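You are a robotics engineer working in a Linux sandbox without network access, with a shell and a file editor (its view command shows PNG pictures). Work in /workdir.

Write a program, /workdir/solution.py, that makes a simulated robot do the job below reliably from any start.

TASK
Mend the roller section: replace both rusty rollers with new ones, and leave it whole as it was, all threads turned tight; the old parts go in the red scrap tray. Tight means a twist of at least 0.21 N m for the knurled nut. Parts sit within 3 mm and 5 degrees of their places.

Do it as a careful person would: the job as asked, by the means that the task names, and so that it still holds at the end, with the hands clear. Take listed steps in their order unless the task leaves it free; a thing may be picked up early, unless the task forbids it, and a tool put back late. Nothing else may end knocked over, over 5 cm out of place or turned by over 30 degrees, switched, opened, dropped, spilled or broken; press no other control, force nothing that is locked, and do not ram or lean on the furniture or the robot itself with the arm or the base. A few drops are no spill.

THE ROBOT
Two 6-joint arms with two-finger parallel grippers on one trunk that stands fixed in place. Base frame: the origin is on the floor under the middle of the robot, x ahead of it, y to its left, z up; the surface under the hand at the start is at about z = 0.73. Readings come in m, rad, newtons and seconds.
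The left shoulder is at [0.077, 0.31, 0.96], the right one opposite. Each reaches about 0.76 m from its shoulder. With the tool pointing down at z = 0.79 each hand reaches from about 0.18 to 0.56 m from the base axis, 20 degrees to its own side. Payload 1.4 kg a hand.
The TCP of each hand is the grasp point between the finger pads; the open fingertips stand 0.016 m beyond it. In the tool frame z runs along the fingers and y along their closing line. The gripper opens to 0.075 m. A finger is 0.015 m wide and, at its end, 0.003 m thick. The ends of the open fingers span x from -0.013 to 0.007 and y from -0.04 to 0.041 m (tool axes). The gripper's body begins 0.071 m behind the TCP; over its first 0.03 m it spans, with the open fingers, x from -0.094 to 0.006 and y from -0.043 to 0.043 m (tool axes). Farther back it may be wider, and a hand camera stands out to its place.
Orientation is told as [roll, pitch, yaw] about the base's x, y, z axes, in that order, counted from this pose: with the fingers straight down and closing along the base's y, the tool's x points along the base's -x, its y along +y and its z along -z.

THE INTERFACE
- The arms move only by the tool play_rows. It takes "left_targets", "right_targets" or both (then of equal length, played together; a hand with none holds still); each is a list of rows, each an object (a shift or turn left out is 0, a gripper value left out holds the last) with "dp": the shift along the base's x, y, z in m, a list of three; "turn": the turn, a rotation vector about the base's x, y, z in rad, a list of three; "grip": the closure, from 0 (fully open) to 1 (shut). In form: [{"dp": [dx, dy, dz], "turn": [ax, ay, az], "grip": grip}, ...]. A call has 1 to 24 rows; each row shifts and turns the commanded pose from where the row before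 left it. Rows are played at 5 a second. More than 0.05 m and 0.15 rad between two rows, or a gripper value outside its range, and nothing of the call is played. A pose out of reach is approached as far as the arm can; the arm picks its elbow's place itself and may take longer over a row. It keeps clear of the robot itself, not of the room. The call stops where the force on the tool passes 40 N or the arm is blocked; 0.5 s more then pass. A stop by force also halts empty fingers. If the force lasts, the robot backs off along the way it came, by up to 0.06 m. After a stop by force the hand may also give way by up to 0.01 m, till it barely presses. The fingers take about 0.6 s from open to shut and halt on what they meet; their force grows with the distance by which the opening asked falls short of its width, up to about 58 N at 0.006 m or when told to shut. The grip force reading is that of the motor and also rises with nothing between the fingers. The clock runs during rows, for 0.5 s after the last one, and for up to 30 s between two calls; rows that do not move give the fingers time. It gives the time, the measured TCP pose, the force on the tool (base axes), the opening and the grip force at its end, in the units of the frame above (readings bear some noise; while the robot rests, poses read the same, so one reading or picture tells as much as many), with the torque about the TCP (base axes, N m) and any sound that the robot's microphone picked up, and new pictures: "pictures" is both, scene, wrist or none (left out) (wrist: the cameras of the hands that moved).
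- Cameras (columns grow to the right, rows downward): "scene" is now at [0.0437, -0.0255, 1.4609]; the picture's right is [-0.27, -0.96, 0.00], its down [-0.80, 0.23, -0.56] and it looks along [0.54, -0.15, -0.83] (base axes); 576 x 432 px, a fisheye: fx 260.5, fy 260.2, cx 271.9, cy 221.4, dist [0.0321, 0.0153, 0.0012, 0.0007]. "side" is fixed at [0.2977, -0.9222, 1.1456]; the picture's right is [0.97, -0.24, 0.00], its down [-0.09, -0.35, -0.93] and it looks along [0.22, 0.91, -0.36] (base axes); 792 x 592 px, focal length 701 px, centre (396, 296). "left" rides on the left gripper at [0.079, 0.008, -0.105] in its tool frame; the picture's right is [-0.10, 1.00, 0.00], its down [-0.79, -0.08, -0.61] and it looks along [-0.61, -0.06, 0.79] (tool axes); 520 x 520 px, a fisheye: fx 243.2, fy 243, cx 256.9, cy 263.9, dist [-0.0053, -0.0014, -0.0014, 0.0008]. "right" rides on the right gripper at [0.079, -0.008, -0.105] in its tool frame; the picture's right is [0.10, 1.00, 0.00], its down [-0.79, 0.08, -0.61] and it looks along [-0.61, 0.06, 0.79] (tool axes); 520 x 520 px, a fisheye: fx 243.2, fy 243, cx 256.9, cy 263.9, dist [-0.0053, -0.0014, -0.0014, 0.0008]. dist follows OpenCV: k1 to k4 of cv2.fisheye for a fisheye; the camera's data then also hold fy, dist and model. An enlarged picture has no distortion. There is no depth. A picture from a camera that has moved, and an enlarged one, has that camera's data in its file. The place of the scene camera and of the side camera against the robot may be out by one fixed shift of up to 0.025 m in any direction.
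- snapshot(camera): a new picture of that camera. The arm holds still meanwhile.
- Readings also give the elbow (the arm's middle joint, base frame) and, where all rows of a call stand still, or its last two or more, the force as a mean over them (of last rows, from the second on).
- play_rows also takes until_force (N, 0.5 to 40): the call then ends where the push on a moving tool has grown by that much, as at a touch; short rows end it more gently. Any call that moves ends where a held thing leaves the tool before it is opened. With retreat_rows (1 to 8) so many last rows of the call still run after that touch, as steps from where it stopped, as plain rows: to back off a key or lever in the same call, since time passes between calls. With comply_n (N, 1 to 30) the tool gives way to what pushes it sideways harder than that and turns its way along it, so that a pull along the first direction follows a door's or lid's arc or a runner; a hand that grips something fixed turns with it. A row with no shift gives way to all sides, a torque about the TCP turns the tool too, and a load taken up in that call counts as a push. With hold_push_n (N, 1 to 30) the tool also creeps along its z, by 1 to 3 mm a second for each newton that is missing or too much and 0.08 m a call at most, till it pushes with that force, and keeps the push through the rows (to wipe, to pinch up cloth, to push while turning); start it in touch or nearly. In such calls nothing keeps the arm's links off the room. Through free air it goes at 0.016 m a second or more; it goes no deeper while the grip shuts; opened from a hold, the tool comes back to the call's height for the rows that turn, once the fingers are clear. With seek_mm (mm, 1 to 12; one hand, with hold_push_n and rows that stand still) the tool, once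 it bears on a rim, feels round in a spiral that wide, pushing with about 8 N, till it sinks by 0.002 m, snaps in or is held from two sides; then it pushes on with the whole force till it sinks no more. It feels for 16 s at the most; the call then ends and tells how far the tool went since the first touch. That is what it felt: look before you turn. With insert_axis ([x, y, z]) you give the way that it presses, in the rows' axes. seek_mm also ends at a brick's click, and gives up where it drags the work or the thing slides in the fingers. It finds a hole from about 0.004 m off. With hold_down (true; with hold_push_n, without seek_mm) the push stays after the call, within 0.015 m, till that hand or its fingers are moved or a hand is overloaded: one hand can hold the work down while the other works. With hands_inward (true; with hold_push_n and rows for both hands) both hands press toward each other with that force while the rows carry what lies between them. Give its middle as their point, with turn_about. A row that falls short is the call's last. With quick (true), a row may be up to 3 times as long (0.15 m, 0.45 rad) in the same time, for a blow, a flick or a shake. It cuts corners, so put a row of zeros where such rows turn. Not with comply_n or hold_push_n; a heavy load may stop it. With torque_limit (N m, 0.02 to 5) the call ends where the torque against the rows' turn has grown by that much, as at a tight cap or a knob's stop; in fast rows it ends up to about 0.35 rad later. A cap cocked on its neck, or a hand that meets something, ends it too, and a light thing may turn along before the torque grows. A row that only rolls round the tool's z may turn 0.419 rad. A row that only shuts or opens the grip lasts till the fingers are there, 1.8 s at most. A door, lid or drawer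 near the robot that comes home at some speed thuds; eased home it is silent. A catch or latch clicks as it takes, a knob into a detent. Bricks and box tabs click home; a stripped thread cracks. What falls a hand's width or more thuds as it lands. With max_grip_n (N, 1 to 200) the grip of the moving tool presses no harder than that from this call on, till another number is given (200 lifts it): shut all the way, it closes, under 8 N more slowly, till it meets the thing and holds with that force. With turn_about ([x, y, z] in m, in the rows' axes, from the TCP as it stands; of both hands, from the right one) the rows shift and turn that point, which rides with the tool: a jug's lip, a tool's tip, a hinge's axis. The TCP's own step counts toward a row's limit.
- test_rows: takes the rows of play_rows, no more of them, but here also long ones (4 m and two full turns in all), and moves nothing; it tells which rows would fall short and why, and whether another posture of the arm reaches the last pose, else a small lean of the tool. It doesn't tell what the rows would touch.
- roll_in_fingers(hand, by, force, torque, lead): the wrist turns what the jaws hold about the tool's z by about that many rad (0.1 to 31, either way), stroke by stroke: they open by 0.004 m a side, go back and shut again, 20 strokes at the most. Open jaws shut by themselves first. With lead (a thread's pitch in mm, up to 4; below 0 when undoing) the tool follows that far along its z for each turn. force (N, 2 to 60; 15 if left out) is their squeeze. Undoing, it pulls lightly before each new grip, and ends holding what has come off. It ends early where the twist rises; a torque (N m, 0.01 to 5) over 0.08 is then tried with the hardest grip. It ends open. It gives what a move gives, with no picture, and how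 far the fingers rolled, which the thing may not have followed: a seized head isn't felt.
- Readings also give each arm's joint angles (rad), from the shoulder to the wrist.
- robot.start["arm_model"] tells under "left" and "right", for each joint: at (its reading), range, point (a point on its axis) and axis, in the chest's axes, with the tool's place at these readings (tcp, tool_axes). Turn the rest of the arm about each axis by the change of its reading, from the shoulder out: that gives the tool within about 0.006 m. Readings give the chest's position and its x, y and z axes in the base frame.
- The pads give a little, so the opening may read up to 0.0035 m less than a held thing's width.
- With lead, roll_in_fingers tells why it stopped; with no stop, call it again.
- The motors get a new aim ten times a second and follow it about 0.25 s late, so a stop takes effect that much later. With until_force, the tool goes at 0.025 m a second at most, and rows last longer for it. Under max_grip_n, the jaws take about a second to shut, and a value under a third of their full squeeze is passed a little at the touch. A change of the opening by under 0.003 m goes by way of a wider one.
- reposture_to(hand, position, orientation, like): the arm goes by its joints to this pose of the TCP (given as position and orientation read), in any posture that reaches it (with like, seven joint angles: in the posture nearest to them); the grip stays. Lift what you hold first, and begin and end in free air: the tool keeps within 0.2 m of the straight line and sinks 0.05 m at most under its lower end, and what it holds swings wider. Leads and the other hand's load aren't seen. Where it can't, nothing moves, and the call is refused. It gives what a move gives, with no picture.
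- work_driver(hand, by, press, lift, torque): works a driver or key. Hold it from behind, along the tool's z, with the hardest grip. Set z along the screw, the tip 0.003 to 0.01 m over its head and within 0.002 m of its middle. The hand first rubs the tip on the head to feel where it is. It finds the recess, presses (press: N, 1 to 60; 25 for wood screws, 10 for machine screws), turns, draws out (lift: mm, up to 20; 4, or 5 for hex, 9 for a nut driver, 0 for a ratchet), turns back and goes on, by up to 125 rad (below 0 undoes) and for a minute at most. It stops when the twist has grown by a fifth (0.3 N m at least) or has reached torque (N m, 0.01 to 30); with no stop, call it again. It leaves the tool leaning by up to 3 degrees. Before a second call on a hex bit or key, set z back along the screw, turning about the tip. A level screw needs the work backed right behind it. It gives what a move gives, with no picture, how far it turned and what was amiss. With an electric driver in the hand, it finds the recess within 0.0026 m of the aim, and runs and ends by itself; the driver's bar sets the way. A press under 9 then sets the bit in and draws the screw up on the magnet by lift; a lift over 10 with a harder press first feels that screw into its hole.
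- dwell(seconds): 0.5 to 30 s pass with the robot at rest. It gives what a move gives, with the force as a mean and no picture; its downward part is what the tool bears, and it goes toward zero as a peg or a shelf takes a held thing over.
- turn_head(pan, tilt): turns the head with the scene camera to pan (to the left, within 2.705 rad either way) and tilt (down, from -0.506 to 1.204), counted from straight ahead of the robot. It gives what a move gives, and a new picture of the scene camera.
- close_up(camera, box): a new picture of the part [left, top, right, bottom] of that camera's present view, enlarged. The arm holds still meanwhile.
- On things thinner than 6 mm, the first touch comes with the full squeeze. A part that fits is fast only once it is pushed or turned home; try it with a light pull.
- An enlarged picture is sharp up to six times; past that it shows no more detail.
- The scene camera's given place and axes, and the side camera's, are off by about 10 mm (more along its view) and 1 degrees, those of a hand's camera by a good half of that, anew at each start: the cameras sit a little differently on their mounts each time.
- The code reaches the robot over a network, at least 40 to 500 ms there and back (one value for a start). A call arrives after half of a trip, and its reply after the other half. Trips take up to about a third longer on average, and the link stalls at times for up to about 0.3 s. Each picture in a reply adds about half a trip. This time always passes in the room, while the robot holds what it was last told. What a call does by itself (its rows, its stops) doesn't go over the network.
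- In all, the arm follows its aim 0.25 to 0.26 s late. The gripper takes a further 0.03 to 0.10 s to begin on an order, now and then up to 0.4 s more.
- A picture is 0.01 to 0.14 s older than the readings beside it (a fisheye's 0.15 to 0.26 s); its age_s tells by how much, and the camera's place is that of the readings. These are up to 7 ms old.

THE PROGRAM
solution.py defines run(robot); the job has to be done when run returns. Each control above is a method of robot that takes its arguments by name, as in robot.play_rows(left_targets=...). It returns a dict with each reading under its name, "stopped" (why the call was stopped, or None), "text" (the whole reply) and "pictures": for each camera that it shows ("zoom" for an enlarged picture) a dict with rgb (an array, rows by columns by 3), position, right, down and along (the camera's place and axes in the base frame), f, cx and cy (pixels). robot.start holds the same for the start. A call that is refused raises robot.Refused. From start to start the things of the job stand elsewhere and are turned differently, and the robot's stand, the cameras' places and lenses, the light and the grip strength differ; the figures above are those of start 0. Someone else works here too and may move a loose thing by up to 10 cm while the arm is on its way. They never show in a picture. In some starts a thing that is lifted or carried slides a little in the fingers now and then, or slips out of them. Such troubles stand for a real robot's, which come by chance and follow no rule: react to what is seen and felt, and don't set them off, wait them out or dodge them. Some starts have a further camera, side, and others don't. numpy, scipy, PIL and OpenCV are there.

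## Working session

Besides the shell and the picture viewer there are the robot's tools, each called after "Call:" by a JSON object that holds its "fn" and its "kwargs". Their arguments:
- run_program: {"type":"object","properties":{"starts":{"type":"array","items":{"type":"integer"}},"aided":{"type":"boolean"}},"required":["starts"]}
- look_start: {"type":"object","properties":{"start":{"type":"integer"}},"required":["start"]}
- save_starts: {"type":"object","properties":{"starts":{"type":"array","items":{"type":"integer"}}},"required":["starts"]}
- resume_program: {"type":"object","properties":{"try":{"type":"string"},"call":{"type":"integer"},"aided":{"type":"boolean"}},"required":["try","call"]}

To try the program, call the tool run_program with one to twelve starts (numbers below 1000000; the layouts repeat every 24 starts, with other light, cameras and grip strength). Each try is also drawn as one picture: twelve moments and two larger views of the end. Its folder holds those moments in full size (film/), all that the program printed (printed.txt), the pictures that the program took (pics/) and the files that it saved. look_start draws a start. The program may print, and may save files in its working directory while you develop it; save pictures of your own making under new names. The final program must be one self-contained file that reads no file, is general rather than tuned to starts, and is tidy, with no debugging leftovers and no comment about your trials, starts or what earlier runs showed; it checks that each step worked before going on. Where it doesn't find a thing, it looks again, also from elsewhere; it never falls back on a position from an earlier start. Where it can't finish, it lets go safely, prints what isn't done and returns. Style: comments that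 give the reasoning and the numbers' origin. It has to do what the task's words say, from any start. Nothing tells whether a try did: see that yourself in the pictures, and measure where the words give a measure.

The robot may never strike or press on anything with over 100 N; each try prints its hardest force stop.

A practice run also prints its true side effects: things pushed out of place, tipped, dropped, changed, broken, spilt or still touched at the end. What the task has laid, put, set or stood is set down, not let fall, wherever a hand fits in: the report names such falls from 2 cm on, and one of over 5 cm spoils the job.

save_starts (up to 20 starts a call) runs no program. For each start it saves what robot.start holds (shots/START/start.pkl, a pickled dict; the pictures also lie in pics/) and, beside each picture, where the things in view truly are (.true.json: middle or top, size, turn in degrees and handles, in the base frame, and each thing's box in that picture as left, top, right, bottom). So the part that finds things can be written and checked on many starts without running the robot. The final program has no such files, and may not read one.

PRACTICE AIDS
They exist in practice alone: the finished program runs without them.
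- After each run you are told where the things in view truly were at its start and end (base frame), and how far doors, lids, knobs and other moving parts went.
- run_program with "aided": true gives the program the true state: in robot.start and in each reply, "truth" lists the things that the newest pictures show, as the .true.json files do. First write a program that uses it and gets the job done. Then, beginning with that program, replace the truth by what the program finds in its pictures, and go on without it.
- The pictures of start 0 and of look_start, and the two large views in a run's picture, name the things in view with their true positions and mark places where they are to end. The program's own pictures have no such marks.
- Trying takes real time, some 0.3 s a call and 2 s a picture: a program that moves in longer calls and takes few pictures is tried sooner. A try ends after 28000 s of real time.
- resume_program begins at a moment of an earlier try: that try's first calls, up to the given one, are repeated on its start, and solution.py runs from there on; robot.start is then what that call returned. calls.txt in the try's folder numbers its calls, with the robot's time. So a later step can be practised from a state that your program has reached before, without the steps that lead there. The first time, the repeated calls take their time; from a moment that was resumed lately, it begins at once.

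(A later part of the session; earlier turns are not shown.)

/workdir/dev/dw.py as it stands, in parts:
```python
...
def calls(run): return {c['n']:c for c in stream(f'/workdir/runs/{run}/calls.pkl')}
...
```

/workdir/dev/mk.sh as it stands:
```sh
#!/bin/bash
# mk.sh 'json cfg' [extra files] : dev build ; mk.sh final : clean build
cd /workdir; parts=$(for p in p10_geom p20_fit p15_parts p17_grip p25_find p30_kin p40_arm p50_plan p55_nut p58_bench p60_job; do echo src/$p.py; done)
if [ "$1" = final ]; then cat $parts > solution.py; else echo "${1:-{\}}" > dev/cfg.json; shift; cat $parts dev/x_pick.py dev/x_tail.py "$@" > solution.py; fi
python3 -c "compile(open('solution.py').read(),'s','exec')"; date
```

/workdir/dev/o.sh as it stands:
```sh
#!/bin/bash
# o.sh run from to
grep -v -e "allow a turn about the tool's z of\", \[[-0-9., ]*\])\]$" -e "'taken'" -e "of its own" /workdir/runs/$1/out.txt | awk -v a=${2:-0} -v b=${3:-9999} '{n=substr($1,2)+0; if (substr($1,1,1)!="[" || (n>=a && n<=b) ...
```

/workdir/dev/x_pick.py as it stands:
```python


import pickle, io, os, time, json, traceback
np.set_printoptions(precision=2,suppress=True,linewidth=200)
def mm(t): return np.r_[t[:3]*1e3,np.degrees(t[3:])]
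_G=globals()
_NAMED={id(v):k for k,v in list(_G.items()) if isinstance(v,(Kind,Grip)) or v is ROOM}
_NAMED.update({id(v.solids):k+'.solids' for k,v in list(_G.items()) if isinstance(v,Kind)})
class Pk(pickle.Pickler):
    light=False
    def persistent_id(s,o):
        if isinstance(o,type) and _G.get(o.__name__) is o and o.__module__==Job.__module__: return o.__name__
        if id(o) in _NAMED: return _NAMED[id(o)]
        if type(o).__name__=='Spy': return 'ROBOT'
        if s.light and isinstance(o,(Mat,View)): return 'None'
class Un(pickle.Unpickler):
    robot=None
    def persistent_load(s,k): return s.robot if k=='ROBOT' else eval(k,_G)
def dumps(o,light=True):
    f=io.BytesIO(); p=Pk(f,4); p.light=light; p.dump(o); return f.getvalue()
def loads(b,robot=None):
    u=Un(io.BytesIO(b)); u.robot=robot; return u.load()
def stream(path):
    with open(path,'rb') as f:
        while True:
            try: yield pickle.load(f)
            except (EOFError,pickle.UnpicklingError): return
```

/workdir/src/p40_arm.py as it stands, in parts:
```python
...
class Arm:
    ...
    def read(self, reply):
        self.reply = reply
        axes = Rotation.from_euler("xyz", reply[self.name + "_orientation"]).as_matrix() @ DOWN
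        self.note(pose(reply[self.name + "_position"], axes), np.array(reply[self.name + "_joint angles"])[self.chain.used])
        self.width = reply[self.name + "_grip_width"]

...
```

```bash
cd /workdir; dev/mk.sh '{}'
```

```text
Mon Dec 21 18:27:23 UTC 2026
```

Call:
{"fn": "run_program", "kwargs": {"starts": [1,0,4,10], "aided": true}}

```text
start 1: the program ran to its end; ended at 679 s after 258 calls; force stops 0; side effects: rr roller0 is still touched; picture: runs/012_start1/film.png
truly, at the start (base frame, m): steel roller middle [0.324, 0.208, 0.758], turned -98.0 degrees; steel roller middle [0.395, -0.155, 0.774], turned -90.0 degrees; steel roller middle [0.518, 0.042, 0.75], turned 126.0 degrees; steel roller middle [0.395, -0.295, 0.774], turned -90.0 degrees; guide bar middle [0.302, -0.19, 0.789], turned -90.0 degrees; guide bar middle [0.488, -0.19, 0.789], turned -90.0 degrees; knurled nut middle [0.302, -0.19, 0.808], turned -90.0 degrees; knurled nut middle [0.488, -0.19, 0.808], turned -90.0 degrees; rusty roller middle [0.395, -0.085, 0.774], turned -90.0 degrees; rusty roller middle [0.395, -0.225, 0.774], turned -90.0 degrees; red scrap tray top [0.365, -0.525, 0.733], turned -90.0 degrees; roller cradle middle [0.319, 0.172, 0.74], turned -98.0 degrees; scrap tray middle [0.365, -0.525, 0.752], turned -90.0 degrees; leaflet middle [0.707, -0.303, 0.863], turned -87.0 degrees
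truly, at the end (base frame, m): steel roller middle [0.33, -0.027, 0.889], turned -91.0 degrees; steel roller middle [0.395, -0.155, 0.774], turned -90.0 degrees; steel roller middle [0.396, -0.225, 0.774], turned 90.0 degrees; steel roller middle [0.395, -0.295, 0.774], turned -90.0 degrees; guide bar middle [0.247, -0.177, 0.739], turned -90.0 degrees; guide bar middle [0.551, -0.193, 0.739], turned -90.0 degrees; knurled nut middle [0.321, 0.034, 0.74], turned 113.0 degrees; knurled nut middle [0.387, 0.025, 0.74], turned 78.0 degrees; rusty roller middle [0.361, -0.564, 0.754], turned -90.0 degrees; rusty roller middle [0.362, -0.498, 0.754], turned -90.0 degrees; red scrap tray top [0.365, -0.525, 0.733], turned -90.0 degrees; roller cradle middle [0.319, 0.172, 0.74], turned -98.0 degrees; scrap tray middle [0.365, -0.525, 0.752], turned -90.0 degrees
truly, parts that move: brown mailer right outer wall turns from 90 (shut) to 0 (open) degrees: 0 at the start, 0 to 0 on the way, 0 at the end; brown mailer right front ear turns from 90 (shut) to 0 (open) degrees: -0 at the start, -0 to -0 on the way, -0 at the end; brown mailer front wall turns from 90 (shut) to 0 (open) degrees: 0 at the start, 0 to 0 on the way, 0 at the end; brown mailer right inner wall turns from 90 (shut) to 0 (open) degrees: 0 at the start, 0 to 0 on the way, 0 at the end; brown mailer right wall top turns from 90 (shut) to 0 (open) degrees: 0 at the start, 0 to 0 on the way, 0 at the end
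GIVEUP fit the new rollers the new roller did not get to its place

start 0: the program ran to its end; ended at 363 s after 123 calls; force stops 0; side effects: rr knob1 is still touched; picture: runs/012_start0/film.png
truly, at the start (base frame, m): steel roller middle [0.521, 0.363, 0.75], turned -90.0 degrees; steel roller middle [0.495, -0.055, 0.774], turned -90.0 degrees; steel roller middle [0.502, 0.174, 0.758], turned -125.0 degrees; steel roller middle [0.495, -0.195, 0.774], turned -90.0 degrees; guide bar middle [0.402, -0.09, 0.789], turned -90.0 degrees; guide bar middle [0.588, -0.09, 0.789], turned -90.0 degrees; knurled nut middle [0.402, -0.09, 0.808], turned -90.0 degrees; knurled nut middle [0.588, -0.09, 0.808], turned -90.0 degrees; rusty roller middle [0.495, 0.015, 0.774], turned -90.0 degrees; rusty roller middle [0.495, -0.125, 0.774], turned -90.0 degrees; red scrap tray top [0.465, -0.425, 0.733], turned -90.0 degrees; scrap tray middle [0.465, -0.425, 0.752], turned -90.0 degrees; spare reflector middle [0.445, 0.735, 0.739], turned 10.0 degrees; roller cradle middle [0.523, 0.204, 0.74], turned -125.0 degrees; leaflet middle [0.747, -0.168, 0.863], turned -82.0 degrees
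truly, at the end (base frame, m): steel roller middle [0.521, 0.363, 0.75], turned -90.0 degrees; steel roller middle [0.495, -0.055, 0.774], turned -90.0 degrees; steel roller middle [0.502, 0.174, 0.758], turned -125.0 degrees; steel roller middle [0.495, -0.195, 0.774], turned -90.0 degrees; guide bar middle [0.402, -0.09, 0.789], turned -90.0 degrees; guide bar middle [0.589, -0.09, 0.789], turned -90.0 degrees; knurled nut middle [0.299, -0.041, 0.74], turned 4.0 degrees; knurled nut middle [0.588, -0.09, 0.815], turned 75.0 degrees; rusty roller middle [0.495, 0.015, 0.774], turned -90.0 degrees; rusty roller middle [0.495, -0.125, 0.774], turned -90.0 degrees; red scrap tray top [0.465, -0.425, 0.733], turned -90.0 degrees; leaflet middle [0.747, -0.168, 0.863], turned -82.0 degrees; roller cradle middle [0.523, 0.204, 0.74], turned -125.0 degrees; scrap tray middle [0.465, -0.425, 0.752], turned -90.0 degrees; spare reflector middle [0.445, 0.735, 0.739], turned 10.0 degrees
truly, parts that move: brown mailer right front ear turns from 90 (shut) to 0 (open) degrees: -0 at the start, -0 to -0 on the way, -0 at the end; brown mailer right inner wall turns from 90 (shut) to 0 (open) degrees: 0 at the start, 0 to 0 on the way, 0 at the end; brown mailer right wall top turns from 90 (shut) to 0 (open) degrees: 0 at the start, 0 to 0 on the way, 0 at the end
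GIVEUP take the nuts off stopped in row 4 (right hand): the arm was blocked; the commanded pose is now the measured one

start 4: the program ran to its end; ended at 816 s after 280 calls; force stops 0; side effects: none; picture: runs/012_start4/film.png
truly, at the start (base frame, m): steel roller middle [0.436, 0.271, 0.75], turned -73.0 degrees; steel roller middle [0.545, -0.105, 0.774], turned -90.0 degrees; steel roller middle [0.417, 0.061, 0.75], turned 93.0 degrees; steel roller middle [0.545, -0.245, 0.774], turned -90.0 degrees; guide bar middle [0.452, -0.14, 0.789], turned -90.0 degrees; guide bar middle [0.638, -0.14, 0.789], turned -90.0 degrees; knurled nut middle [0.452, -0.14, 0.808], turned -90.0 degrees; knurled nut middle [0.638, -0.14, 0.808], turned -90.0 degrees; rusty roller middle [0.545, -0.035, 0.774], turned -90.0 degrees; rusty roller middle [0.545, -0.175, 0.774], turned -90.0 degrees; red scrap tray top [0.515, -0.475, 0.733], turned -90.0 degrees; roller cradle middle [0.515, 0.18, 0.74], turned -90.0 degrees; scrap tray middle [0.515, -0.475, 0.752], turned -90.0 degrees
truly, at the end (base frame, m): steel roller middle [0.436, 0.271, 0.75], turned -73.0 degrees; steel roller middle [0.545, -0.105, 0.774], turned -90.0 degrees; steel roller middle [0.417, 0.061, 0.75], turned 93.0 degrees; steel roller middle [0.545, -0.245, 0.774], turned -90.0 degrees; guide bar middle [0.346, -0.155, 0.739], turned -90.0 degrees; guide bar middle [0.638, -0.14, 0.789], turned -90.0 degrees; knurled nut middle [0.449, -0.35, 0.74], turned -132.0 degrees; knurled nut middle [0.548, -0.355, 0.74], turned -142.0 degrees; rusty roller middle [0.545, -0.035, 0.774], turned -90.0 degrees; rusty roller middle [0.545, -0.175, 0.774], turned -90.0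 degrees; red scrap tray top [0.515, -0.475, 0.733], turned -90.0 degrees; leaflet middle [0.82, -0.116, 0.863], turned -80.0 degrees; scrap tray middle [0.515, -0.475, 0.752], turned -90.0 degrees; roller cradle middle [0.515, 0.18, 0.74], turned -90.0 degrees
truly, parts that move: brown mailer right inner wall turns from 90 (shut) to 0 (open) degrees: 0 at the start, 0 to 0 on the way, 0 at the end; brown mailer right wall top turns from 90 (shut) to 0 (open) degrees: 0 at the start, 0 to 0 on the way, 0 at the end; brown mailer right front ear turns from 90 (shut) to 0 (open) degrees: -0 at the start, -0 to -0 on the way, -0 at the end; brown mailer right outer wall turns from 90 (shut) to 0 (open) degrees: 0 at the start, 0 to 0 on the way, 0 at the end
GIVEUP take the bars off the fingers did not close on the bar

start 10: the program ran to its end; ended at 1317 s after 493 calls; force stops 0; side effects: rr bar1 is still touched; picture: runs/012_start10/film.png
truly, at the start (base frame, m): steel roller middle [0.455, 0.591, 0.75], turned -139.0 degrees; steel roller middle [0.424, 0.417, 0.774], turned -45.0 degrees; steel roller middle [0.266, 0.354, 0.75], turned -127.0 degrees; steel roller middle [0.523, 0.318, 0.774], turned -45.0 degrees; guide bar middle [0.383, 0.327, 0.789], turned -45.0 degrees; guide bar middle [0.515, 0.458, 0.789], turned -45.0 degrees; knurled nut middle [0.383, 0.327, 0.808], turned -45.0 degrees; knurled nut middle [0.515, 0.458, 0.808], turned -45.0 degrees; rusty roller middle [0.375, 0.467, 0.774], turned -45.0 degrees; rusty roller middle [0.474, 0.368, 0.774], turned -45.0 degrees; red scrap tray top [0.665, 0.134, 0.733], turned -45.0 degrees; roller cradle middle [0.202, 0.598, 0.74], turned -45.0 degrees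; leaflet middle [0.685, 0.598, 0.863], turned -39.0 degrees
truly, at the end (base frame, m): steel roller middle [0.373, 0.466, 0.774], turned 135.0 degrees; steel roller middle [0.424, 0.417, 0.774], turned -45.0 degrees; steel roller middle [0.473, 0.367, 0.774], turned -45.0 degrees; steel roller middle [0.523, 0.318, 0.774], turned -45.0 degrees; guide bar middle [0.611, 0.477, 0.739], turned -46.0 degrees; guide bar middle [0.519, 0.457, 0.819], turned -45.0 degrees; knurled nut middle [0.375, 0.259, 0.74], turned -85.0 degrees; knurled nut middle [0.314, 0.681, 0.74], turned -32.0 degrees; rusty roller middle [0.686, 0.091, 0.754], turned 135.0 degrees; rusty roller middle [0.645, 0.153, 0.754], turned 135.0 degrees; red scrap tray top [0.665, 0.134, 0.733], turned -45.0 degrees; leaflet middle [0.685, 0.598, 0.863], turned -39.0 degrees; roller cradle middle [0.202, 0.598, 0.74], turned -45.0 degrees; scrap tray middle [0.665, 0.134, 0.752], turned -45.0 degrees
GIVEUP put the bars back the bar did not go down into its place
```

```bash
cd /workdir; dev/o.sh 012_start1 25 | grep -v -e "look . placed" -e "stroke  [0-4]" | head -75 | cut -c1-165; echo; dev/o.sh 012_start0 45 | grep -v -e "look . placed" -e "stroke  [0-3]" | head -30 | cut -c1-165
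```

```text
[26 77]   locate nut 0.55 [-93.  -0.  82.   0.   0.] moved [ 0. -0. -0. -0. -0.  0.] err [ 0. -0.  4.] yaw 0.0 tilt(true) 0.0
[29 85]  reach True [-0.   0.3  0.1  0.1 -0.2 -0.1]
[45 151]   stroke  5.28 w 27.6 G 57.7 Tz -0.06 F [3.2, 1.9, -0.6] at [ 0.9 -2.8  7.6]
[47 159]   stroke  5.95 w 27.7 G 58.1 Tz -0.05 F [4.3, 2.0, -0.4] at [ 0.6 -2.6  8.2]
[49 162]   pull False 0.9 mm -22 N; -0.1 mm 3 N;
[51 170]   stroke  6.61 w 29.0 G 57.9 Tz -0.04 F [2.2, 1.8, 0.4] at [ 0.7 -2.7  8. ]
[52 172]   pull True 20.5 mm -2 N;
[53 172]   grasp nut 0.97 w 29.0 [-95.4  -0.6 108.7 -36.4  -2.7] slid [-2.7  0.1  2.7  0.   1.9  0. ] err [-1.4 -0.6  1.7] yaw 0.0 tilt(true) 1.0
[55 178]   grasp nut 0.97 w 29.0 [-76.9 227.3  27.3 -66.8   0.5] slid [ 0.2 -0.   0.2  0.   0.1  0. ] err [-1.9  1.3 -0.7] yaw 0.0 tilt(true) 2.0
[57 182]  lower True [-77.  226.3  10.  -66.4   0.1] F [-1.2, 0.1, 4.9]
[60 185]   locate nut 0.84 [-75.4 225.4  10.  -66.4   0.1] moved [ 1.6 -0.9 -0.  -0.  -0.   0. ] err [-1.4  1.4 -0. ] yaw 0.0 tilt(true) 0.0
[60 185] STEP 9 take_off nut cpu 22
[60 185]  turn[r lean0 win235]
[63 194]   locate nut 0.90 [93.1 -0.2 80.9  0.  -0. ] moved [ 0.1 -0.2 -1.1  0.   0.  -0. ] err [ 0.1 -0.2  2.9] yaw 0.0 tilt(true) 0.0
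[67 205]  reach True [-2.7 -0.1 -1.3 -0.1  0.5 -0. ]
[69 212]   stroke  -0.19 w 28.0 G 57.4 Tz -0.11 F [4.6, 1.7, -0.2] at [ 0.8 -1.8  3. ]
[85 279]   stroke  5.01 w 28.5 G 57.5 Tz -0.05 F [3.1, 1.9, -0.4] at [-0.4  0.4  9.2]
[87 287]   stroke  5.66 w 28.8 G 57.6 Tz -0.08 F [4.1, 1.2, -0.7] at [0.  0.1 9.8]
[88 289]   pull True 20.7 mm -2 N;
[89 289]   grasp nut 0.94 w 28.8 [ 93.2  -1.1 109.3 -46.   -2.5] slid [ 2.2 -0.1  3.2  0.   3.6 -0. ] err [-0.8 -1.1  2.3] yaw 0.0 tilt(true) 1.0
[91 295]   grasp nut 0.97 w 28.8 [-11.3 212.3  26.  -61.2  -0. ] slid [-0.1 -0.1  0.1  0.  -0.1 -0. ] err [-0.3  0.3  2. ] yaw 0.0 tilt(true) 3.0
[93 298]   grasp nut 0.97 w 28.8 [ -8.9 214.1  31.1 -61.1   0.1] slid [-0.2 -0.   0.1  0.  -0.  -0. ] err [0.1 1.1 2.1] yaw 0.0 tilt(true) 3.0
[95 301]  lower True [ -8.5 216.6  13.3 -61.    0.2] F [0.8, 1.3, 3.4]
[98 305]   locate nut 0.83 [ -8.1 215.4  12.9 -61.    0.2] moved [ 0.4 -1.2 -0.5 -0.  -0.  -0. ] err [-0.1  0.4  2.9] yaw 0.0 tilt(true) 0.0
[98 305] STEP 10 park bar cpu 26
[98 305]  plan bar[r off-1 p-12 t0]
[102 318]  reach True [-0.7 -1.4 -1.3 -0.1  0.4  0.1]
[105 322]   grasp bar 0.76 w 16.0 [-90.6   2.6 103.6  90.    0.3] slid [-1.8 -0.3 -0.3  1.5 -0.2  0.3] err [-0.6  0.6 -0.4] yaw 90.0 tilt(true) 1.0
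[107 326]   grasp bar 0.89 w 16.0 [-148.2   13.2   49.7  -89.8   -0.2] slid [ 0.   0.   0.2 -0.1  0.   0.1] err [-0.2  0.2 -0.3] yaw -89.8 tilt(true) 2.0
[109 331]  lower True [-147.3   14.5    8.6  -89.7    0.2] F [-0.4, -1.7, 6.8]
[112 334]   locate bar 0.73 [-149.2   12.1    7.6  -89.7    0.1] moved [-2.  -2.3 -0.9 -0.   0.1  0. ] err [-1.2 -0.9 -1.4] yaw -89.7 tilt(true) 0.0
[112 334] STEP 11 park bar cpu 32
[112 334]  plan bar[r off-5 p12 t0]
[118 357]  reach True [ 0.6 -3.  -0.3  0.1 -0.2 -0.1]
[121 361]   grasp bar 0.90 w 15.9 [ 90.8  -0.8  96.5 -89.9  -0.5] slid [-0.5  0.3 -0.6 -0.6  0.2 -0.1] err [-2.2 -0.8 -0.5] yaw -89.9 tilt(true) 1.0
[123 366]   grasp bar 0.91 w 15.9 [155.5  -3.5  51.  -89.9   0. ] slid [ 0.2 -0.2 -0.3  0.3 -0.2  0. ] err [-1.5 -1.5 -1. ] yaw -89.9 tilt(true) 1.0
[125 371]  lower True [155.2  -3.3   8.3 -89.9  -0. ] F [-5.6, 0.3, 2.6]
[128 375]   locate bar 0.88 [155.6  -2.2   8.9 -89.9  -0. ] moved [ 0.5  1.1  0.5  0.   0.1 -0. ] err [-0.4  0.8 -0.1] yaw -89.9 tilt(true) 0.0
[128 375] STEP 12 scrap rusty roller cpu 42
[131 386]   locate scrap tray 0.75 [ -31.3 -335.     0.9   -0.1    0.2] moved [-0.2 -0.2  0.6 -0.1 -0.2 -0.1] 
[131 386]  plan rusty roller[r off-3 p-0 t-0]
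[136 403]  reach True [ 0.5  0.1 -1.  -0.1  0.  -0.1]
[139 407]   grasp rusty roller 0.52 w 39.6 [ -0.8 -34.2  87.1   0.1  -1.4] slid [ 4.2 -0.  -0.3 -0.   1.1 -0.1] err [-4.8 -0.2 -0.9] yaw 0.1 tilt(true) 0.0
[141 413]   grasp rusty roller 0.63 w 39.6 [ -26.6 -313.    66.2   -0.3   -0.1] slid [-5.1 -0.1 -0.5 -0.   0.   0.2] err [ 1.4 -1.   0.2] yaw -0.3 tilt(true) 1.0
[143 416]   grasp rusty roller 0.59 w 39.6 [ -31.6 -309.    69.7   -0.4    1.8] slid [ 0.4 -0.1  0.2  0.  -1.5  0.1] err [ 0.4 -3.  -0.3] yaw -0.4 tilt(true) 2.0
[145 422]  lower True [ -32.  -310.    24.    -0.3    0.3] F [-4.0, 1.9, 0.8]
[148 426]   locate rusty roller 0.55 [ -32.3 -311.2   23.4   -0.3   -0.5] moved [-0.4 -1.2 -0.6  0.   0.8 -0. ] err [ 0.7 -3.2 -0.6] yaw -0.3 tilt(true) 0.0
[148 426] STEP 13 scrap rusty roller cpu 52
[150 429]   locate scrap tray 0.81 [ -31.6 -335.5    1.2   -0.1    0.2] moved [-0.4 -0.5  0.3 -0.1 -0.  -0.1] 
[150 429]  plan rusty roller[r off-3 p-0 t-0]
[156 447]  reach True [-0.5  0.5 -0.6 -0.1  0.  -0.2]
[159 452]   grasp rusty roller 0.73 w 39.6 [  1.7 105.5  84.3   0.   -1. ] slid [-1.   0.4  0.3 -0.   1.1 -0.1] err [ 0.7 -0.5 -0.7] yaw 0.0 tilt(true) 0.0
[161 458]   grasp rusty roller 0.72 w 39.6 [ -32.6 -377.5   66.8   -0.2   -0.3] slid [ 0.1 -0.2 -1.   0.   0.1 -0. ] err [ 1.4 -2.5 -0.2] yaw -0.2 tilt(true) 11.0
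[163 464]   grasp rusty roller 0.73 w 39.6 [ -28.6 -378.3   71.1   -0.4    1. ] slid [ 0.   0.   0.2 -0.  -0.1  0.1] err [ 1.4 -3.3  0.1] yaw 0.6 tilt(true) 12.0
[165 467]   grasp rusty roller 0.72 w 39.6 [ -31.1 -377.7   69.7   -0.2    0.3] slid [ 0.  -0.1 -0.2  0.   0.1 -0. ] err [ 1.9 -3.7  0.7] yaw -0.2 tilt(true) 11.0
[167 472]  lower True [ -32.2 -377.4   25.5   -0.2    0.2] F [-0.5, 1.0, 3.4]
[170 476] SETBACK the rusty roller is not where it was
[173 483]   locate scrap tray 0.90 [ -31.2 -339.2    1.2   -0.1    0. ] moved [ 0.3 -3.7  0.   0.   0.1  0. ] 
[173 483]  SEARCH rusty roller
[175 486]  found [ -32.2 -376.9   23.2    0.1    1.1] err [ 1.8 -2.9 -0.8] yaw 0.1 tilt(true) 12.0
[175 486] STEP 14 seat new roller cpu 66
[175 486]  plan new roller[r off-5 p30 t0]
[178 497]   locate new roller 0.73 [125.7 233.5  17.2  35.7   0.4] moved [ 2.2  0.8 -2.8  0.7 -1.1  0. ] err [ 2.7  1.5 -2.8] yaw -0.3 tilt(true) 0.0
[182 509]  reach True [-1.  -1.3  0.6  0.   0.  -0.3]
[185 514]   grasp new roller 0.57 w 40.0 [123.  231.2  55.1  35.8  -3.3] slid [ 0.9  0.4 -0.  -0.   2.8  0. ] err [ 0.   1.2 -2.9] yaw -0.2 tilt(true) 1.0
[187 520]   grasp new roller 0.67 w 40.0 [ -6.1 -36.3  86.4  -0.3   0.2] slid [-1.2  0.1 -3.3 -0.  -2.1 -0.1] err [ 0.9 -0.3  0.4] yaw -0.3 tilt(true) 1.0
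[191 529]   grasp new roller 0.68 w 40.0 [ -1.8 -35.3  87.2   0.1  -0.5] slid [ 0.  0. -0.  0. -0. -0.] err [1.2 0.7 0.2] yaw 0.1 tilt(true) 1.0
[193 532]   grasp new roller 0.70 w 40.0 [  0.1 -35.   88.7   0.1   0. ] slid [ 0.  0. -0. -0. -0. -0.] err [ 1.1  0.  -0.3] yaw 0.1 tilt(true) 2.0
[195 538]  lower True [  1.9 -35.2  44.5   0.    0.1] F [-1.4, 0.5, 7.3]
[198 541]   locate new roller 0.73 [  0.2 -34.6  44.8  -0.    0.1] moved [-1.7  0.6  0.3 -0.  -0.1 -0.1] err [-0.8  0.4  0.8] yaw -0.0 tilt(true) 2.0
[198 541] STEP 15 seat new roller cpu 72
[198 541]  plan new roller[l off3 p-0 t0]
[203 556]   locate new roller 0.85 [-68.3 401.1  25.9  -8.8  -0.3] moved [ 1.7  1.9 -2.1 -0.2 -1.3 -0.9] err [ 2.7  3.1 -2.1] yaw -0.8 tilt(true) 0.0
[203 556]   CHANGE cradle [-75.1 361.1   0.  -10.    0. ] -> [-74.8 365.1  -5.6  -8.5  -0.2] err [  1.2   3.1 -15.6] yaw -0.5 tilt(true) 0.0
[203 556]  reach False 

[45 144]   pull False 0.8 mm -13 N; -0.3 mm 2 N;
[47 152]   stroke  6.16 w 28.0 G 57.8 Tz -0.1 F [1.6, 4.6, -0.2] at [-1.1  0.5  5.7]
[49 155]   pull False 0.7 mm -14 N; -0.2 mm 1 N;
[51 164]   stroke  6.79 w 28.5 G 58.3 Tz -0.03 F [2.4, 3.4, -0.8] at [-1.   0.3  5.8]
[52 165]   pull True 17.3 mm -2 N;
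[53 165]   grasp nut 0.94 w 28.6 [-93.6  -0.9 105.6 -34.    1.2] slid [ 1.3  0.2 -0.6 -0.  -0.2 -0. ] err [-0.6  0.1  1.6] yaw 0.0 tilt(true) 1.0
[55 170]   grasp nut 0.97 w 28.6 [-196.7   45.1   28.4  -79.1   -0.9] slid [ 0.5 -0.  -0.4  0.  -0.1 -0. ] err [-0.7  0.1  3.4] yaw 0.0 tilt(true) 1.0
[57 173]   grasp nut 0.97 w 28.6 [-195.5   48.2   31.7  -79.3   -0.3] slid [ 0.1  0.  -0.1 -0.   0.1  0. ] err [0.5 0.2 2.7] yaw 0.0 tilt(true) 1.0
[59 177]  lower True [-196.3   50.5   13.5  -79.1    0. ] F [0.5, -0.5, 6.6]
[62 180]   locate nut 0.83 [-195.9   49.5   13.8  -79.1    0. ] moved [ 0.5 -1.   0.3 -0.  -0.  -0. ] err [0.1 0.5 3.8] yaw 0.0 tilt(true) 0.0
[62 180] STEP 9 take_off nut cpu 23
[62 180]  turn[r lean28 win90]
[64 186]   locate nut 0.92 [92.9  0.1 82.   0.  -0. ] moved [-0.1  0.1  0.   0.   0.  -0. ] err [-0.1  0.1  4. ] yaw 0.0 tilt(true) 0.0
[68 196]  reach True [ 1.4  1.8  3.3  0.  -0.5  0.2]
[100 304]   stroke  4.06 w 26.9 G 57.6 Tz 0.02 F [-1.6, 0.1, -0.1] at [-11.   -1.1 -17. ]
[102 311]   stroke  4.31 w 27.1 G 57.9 Tz 0.0 F [-0.7, 0.2, 0.4] at [-6.2  1.9 -7.5]
[104 318]   stroke  4.56 w 27.2 G 57.9 Tz 0.04 F [4.9, 2.2, 4.6] at [0.6 4.1 1.7]
[106 324]   stroke  4.82 w 26.9 G 58.5 Tz 0.04 F [2.4, 0.1, 0.8] at [-5.6  0.8 -8.5]
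[108 331]   stroke  5.07 w 27.3 G 58.3 Tz 0.0 F [1.8, 1.8, 0.3] at [-2.2  3.7 -3.5]
[110 338]   stroke  5.32 w 27.0 G 57.9 Tz 0.06 F [-0.1, 1.6, 0.4] at [-16.5  -1.7 -24.6]
[112 344]   stroke  5.58 w 27.0 G 58.1 Tz 0.02 F [-0.9, 1.3, 0.5] at [-16.4  -0.9 -28.1]
[113 347]   pull True 26.7 mm 4 N;
[114 347]   grasp nut 0.72 w 27.0 [94.9  6.5 85.  68.8  2.9] slid [-4.2 -0.3 -1.5  0.  -3.9 -0. ] err [1.9 6.5 0. ] yaw 0.0 tilt(true) 0.0
[115 353]    ! stopped in row 24 (right hand): the arm was blocked; the commanded pose is now the measured one [('stopped in row 24 (right hand)', 'the arm was block
[115 353] SETBACK stopped in row 24 (right hand): the arm was blocked; the commanded pose is now the measure
[115 353]  lower failed [99.8  8.3 97.2 52.3 -5. ] F [2.1, -0.2, 5.9]
[116 354]    ! stopped in row 4 (right hand): the arm was blocked; the commanded pose is now the measured one [('stopped in row 4 (right hand)', 'the arm was blocked
[116 354] SETBACK stopped in row 4 (right hand): the arm was blocked; the commanded pose is now the measured
[117 356]    ! stopped in row 3 (right hand): the arm was blocked; the commanded pose is now the measured one [('stopped in row 3 (right hand)', 'the arm was blocked
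[117 356] SETBACK stopped in row 3 (right hand): the arm was blocked; the commanded pose is now the measured
```

```bash
cd /workdir; python3 - <<'E'
exec(open('/workdir/dev/dw.py').read())
C=calls('012_start0')
for n in list(range(68,76))+list(range(96,115)):
    c=C[n]; q=c['r']
    if c['name']=='play_rows': print(n,len(c['args']['right_targets']),np.array(q['right_position'])*1e3,np.array(q['right_orientation']),np.array(q['right_joint angles']),q['right_contact_force'],q['right_grip_width'],q['time'])
E
dev/o.sh 012_start0 69 100 | cut -c1-120
```

```text
68 10 [584.6 -93.7 820. ] [ 0.03 -0.46  0.36] [0.37 1.04 0.   0.93 0.71 1.54 0.01] [-6.5, -2.1, -0.4] 0.0517 196.5
69 9 [584.9 -92.7 823.6] [-0.01 -0.46 -0.42] [0.42 1.22 0.   0.56 1.06 1.91 0.79] [-3.7, -1.6, 0.7] 0.0517 199.0
70 14 [586.8 -99.1 822. ] [ 0.07 -0.49  1.12] [ 0.3   1.25  0.    0.5   1.09  1.17 -0.78] [2.1, 1.9, 1.5] 0.0268 202.4
71 13 [587.1 -90.9 825.2] [ 0.   -0.46 -0.42] [0.42 1.23 0.   0.52 1.07 1.91 0.79] [0.2, 0.3, 0.8] 0.052 205.7
72 14 [586.7 -98.2 822.3] [ 0.07 -0.5   1.12] [ 0.3   1.25  0.    0.5   1.09  1.16 -0.78] [-0.5, 1.0, 1.8] 0.0268 209.2
73 13 [587.1 -91.4 827. ] [-0.   -0.46 -0.42] [0.42 1.23 0.   0.51 1.08 1.91 0.79] [-1.9, -1.7, 0.8] 0.0525 212.4
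74 14 [581.8 -99.6 816.5] [ 0.1  -0.48  1.11] [ 0.3   1.26  0.    0.49  1.12  1.16 -0.78] [-5.3, -0.7, -0.1] 0.0267 215.8
75 13 [585.5 -92.5 821.8] [-0.01 -0.45 -0.42] [0.42 1.24 0.   0.52 1.08 1.91 0.79] [2.1, 0.0, 1.5] 0.0517 219.2
96 14 [578.9 -98.7 815.3] [ 0.11 -0.48  1.1 ] [ 0.3   1.27  0.    0.47  1.14  1.15 -0.77] [-6.7, -0.8, -0.4] 0.0267 290.2
97 13 [585.9 -92.4 824.7] [-0.02 -0.45 -0.41] [0.42 1.27 0.   0.43 1.14 1.91 0.79] [0.6, 0.1, 0.8] 0.0521 293.8
98 14 [ 573.  -103.   799.5] [ 0.13 -0.44  1.1 ] [ 0.3   1.31  0.    0.45  1.16  1.17 -0.79] [-4.2, -0.8, 0.0] 0.0268 297.2
99 13 [582.9 -93.2 819. ] [-0.03 -0.44 -0.41] [0.42 1.27 0.   0.46 1.13 1.91 0.79] [0.1, 0.7, 1.0] 0.0516 300.4
100 14 [ 575.4 -102.8  802.2] [ 0.11 -0.44  1.11] [ 0.3   1.31  0.    0.45  1.16  1.18 -0.79] [-1.6, 0.1, -0.1] 0.0269 303.9
101 13 [585.1 -93.7 822.7] [-0.02 -0.45 -0.41] [0.42 1.26 0.   0.46 1.12 1.91 0.79] [-0.5, -0.4, 1.7] 0.0519 307.1
102 14 [ 580.1 -100.   811.4] [ 0.1  -0.46  1.11] [ 0.3   1.3   0.    0.44  1.15  1.17 -0.78] [-0.7, 0.2, 0.4] 0.0271 310.7
103 13 [587.8 -92.  827. ] [-0.01 -0.45 -0.42] [0.42 1.28 0.   0.42 1.14 1.91 0.79] [0.2, -0.1, 1.6] 0.0516 314.0
104 14 [587.  -97.8 819.9] [ 0.07 -0.49  1.13] [ 0.3   1.28  0.    0.44  1.13  1.17 -0.78] [4.9, 2.2, 4.6] 0.0272 317.6
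105 13 [584.8 -93.  822.3] [-0.02 -0.45 -0.41] [0.42 1.26 0.   0.47 1.11 1.91 0.79] [2.6, 1.2, 1.1] 0.0525 320.8
106 14 [ 580.5 -101.1  810.3] [ 0.09 -0.46  1.12] [ 0.3   1.29  0.    0.45  1.14  1.17 -0.79] [2.4, 0.1, 0.8] 0.0269 324.2
107 13 [587.5 -93.8 823.3] [-0.01 -0.45 -0.42] [0.42 1.28 0.   0.42 1.14 1.91 0.79] [2.8, 0.5, 0.0] 0.0517 327.7
108 14 [584.5 -98.1 815.3] [ 0.08 -0.48  1.12] [ 0.3   1.27  0.    0.47  1.11  1.17 -0.78] [1.8, 1.8, 0.3] 0.0273 331.1
109 13 [585.4 -93.9 821.1] [-0.02 -0.45 -0.42] [0.42 1.27 0.   0.46 1.12 1.91 0.79] [1.6, 0.9, 1.6] 0.0519 334.3
110 14 [ 569.8 -103.4  795. ] [ 0.14 -0.42  1.1 ] [ 0.3   1.34  0.    0.4   1.2   1.17 -0.79] [-0.1, 1.6, 0.4] 0.027 337.8
111 13 [579.8 -95.5 811.8] [-0.05 -0.42 -0.4 ] [0.42 1.3  0.   0.43 1.15 1.91 0.79] [-1.7, -1.4, -0.1] 0.0524 341.1
112 14 [ 570.  -102.6  791.6] [ 0.14 -0.42  1.1 ] [ 0.3   1.35  0.    0.41  1.19  1.17 -0.79] [-0.9, 1.3, 0.5] 0.027 344.5
113 8 [582.6 -98.4 817.7] [ 0.08 -0.47  1.15] [ 0.3   1.36  0.    0.28  1.24  1.17 -0.81] [-0.7, 0.1, 3.9] 0.027 346.7
[70 202]   stroke  0.28 w 26.8 G 57.9 Tz 0.01 F [2.1, 1.9, 1.5] at [0.7 2.9 3.7]
[72 209]   stroke  0.53 w 26.8 G 58.5 Tz -0.05 F [-0.5, 1.0, 1.8] at [0.6 3.8 4. ]
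[74 216]   stroke  0.78 w 26.7 G 57.7 Tz 0.0 F [-5.3, -0.7, -0.1] at [-4.3  2.4 -2.1]
[76 223]   stroke  1.04 w 26.9 G 57.9 Tz 0.05 F [1.7, 1.4, 4.8] at [-2.6  2.2 -2.7]
[78 229]   stroke  1.29 w 26.9 G 58.2 Tz 0.02 F [-3.5, -0.8, 0.1] at [ -8.8   0.6 -11.7]
[80 236]   stroke  1.54 w 26.7 G 58.2 Tz 0.04 F [5.4, 1.4, 6.6] at [-0.6  4.5  6.6]
[82 243]   stroke  1.79 w 26.8 G 58.2 Tz -0.01 F [0.1, 0.7, 1.9] at [-4.3  1.9 -3.9]
[84 249]   stroke  2.04 w 27.0 G 57.6 Tz 0.01 F [0.9, -0.2, -0.3] at [ -6.8  -1.2 -15. ]
[86 256]   stroke  2.29 w 26.7 G 57.7 Tz -0.02 F [-5.7, -1.6, -0.1] at [-8.4  3.2 -5.8]
[88 263]   stroke  2.54 w 27.0 G 57.3 Tz 0.0 F [3.0, 1.2, 4.9] at [-1.1  3.7  0.5]
[90 270]   stroke  2.80 w 26.9 G 57.8 Tz 0.05 F [3.8, 1.8, 4.5] at [-4.8  2.5 -4.8]
[92 277]   stroke  3.05 w 27.4 G 57.0 Tz 0.03 F [3.3, 1.4, 1.6] at [-4.3  1.6 -4.5]
[94 284]   stroke  3.30 w 26.5 G 58.0 Tz 0.01 F [-0.5, 0.9, -0.2] at [-8.7  1.9 -6.3]
[96 290]   stroke  3.55 w 26.7 G 58.0 Tz -0.01 F [-6.7, -0.8, -0.4] at [-7.3  3.3 -3.5]
[98 297]   stroke  3.81 w 26.8 G 57.9 Tz 0.03 F [-4.2, -0.8, 0.0] at [-13.1  -1.2 -19.5]
[100 304]   stroke  4.06 w 26.9 G 57.6 Tz 0.02 F [-1.6, 0.1, -0.1] at [-11.   -1.1 -17. ]
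```

```bash
cd /workdir; wc -l src/* dev/*; ls runs | tail -20; cat dev/mk.sh; cat dev/o.sh
```

```text
   235 src/p10_geom.py
    92 src/p15_parts.py
    46 src/p17_grip.py
   171 src/p20_fit.py
   199 src/p25_find.py
    57 src/p30_kin.py
   270 src/p40_arm.py
   174 src/p50_plan.py
    96 src/p55_nut.py
   233 src/p58_bench.py
   278 src/p60_job.py
     1 dev/cfg.json
    60 dev/dw.py
    72 dev/e4.py
    18 dev/e5.py
    21 dev/e6.py
     5 dev/mk.sh
    85 dev/mock.py
     3 dev/o.sh
    10 dev/replay.py
    25 dev/t_survey.py
    29 dev/x_log.py
    27 dev/x_pick.py
   118 dev/x_tail.py
  2325 total
009_start16
009_start18
009_start19
009_start20
009_start21
009_start4
009_start5
009_start6
009_start7
010_start0
010_start1
010_start10
010_start4
011_start0
011_start1
011_start10
012_start0
012_start1
012_start10
012_start4
#!/bin/bash
# mk.sh 'json cfg' [extra files] : dev build ; mk.sh final : clean build
cd /workdir; parts=$(for p in p10_geom p20_fit p15_parts p17_grip p25_find p30_kin p40_arm p50_plan p55_nut p58_bench p60_job; do echo src/$p.py; done)
if [ "$1" = final ]; then cat $parts > solution.py; else echo "${1:-{\}}" > dev/cfg.json; shift; cat $parts dev/x_pick.py dev/x_tail.py "$@" > solution.py; fi
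python3 -c "compile(open('solution.py').read(),'s','exec')"; date
#!/bin/bash
# o.sh run from to
grep -v -e "allow a turn about the tool's z of\", \[[-0-9., ]*\])\]$" -e "'taken'" -e "of its own" /workdir/runs/$1/out.txt | awk -v a=${2:-0} -v b=${3:-9999} '{n=substr($1,2)+0; if (substr($1,1,1)!="[" || (n>=a && n<=b)) print}' | cut -c1-175
```

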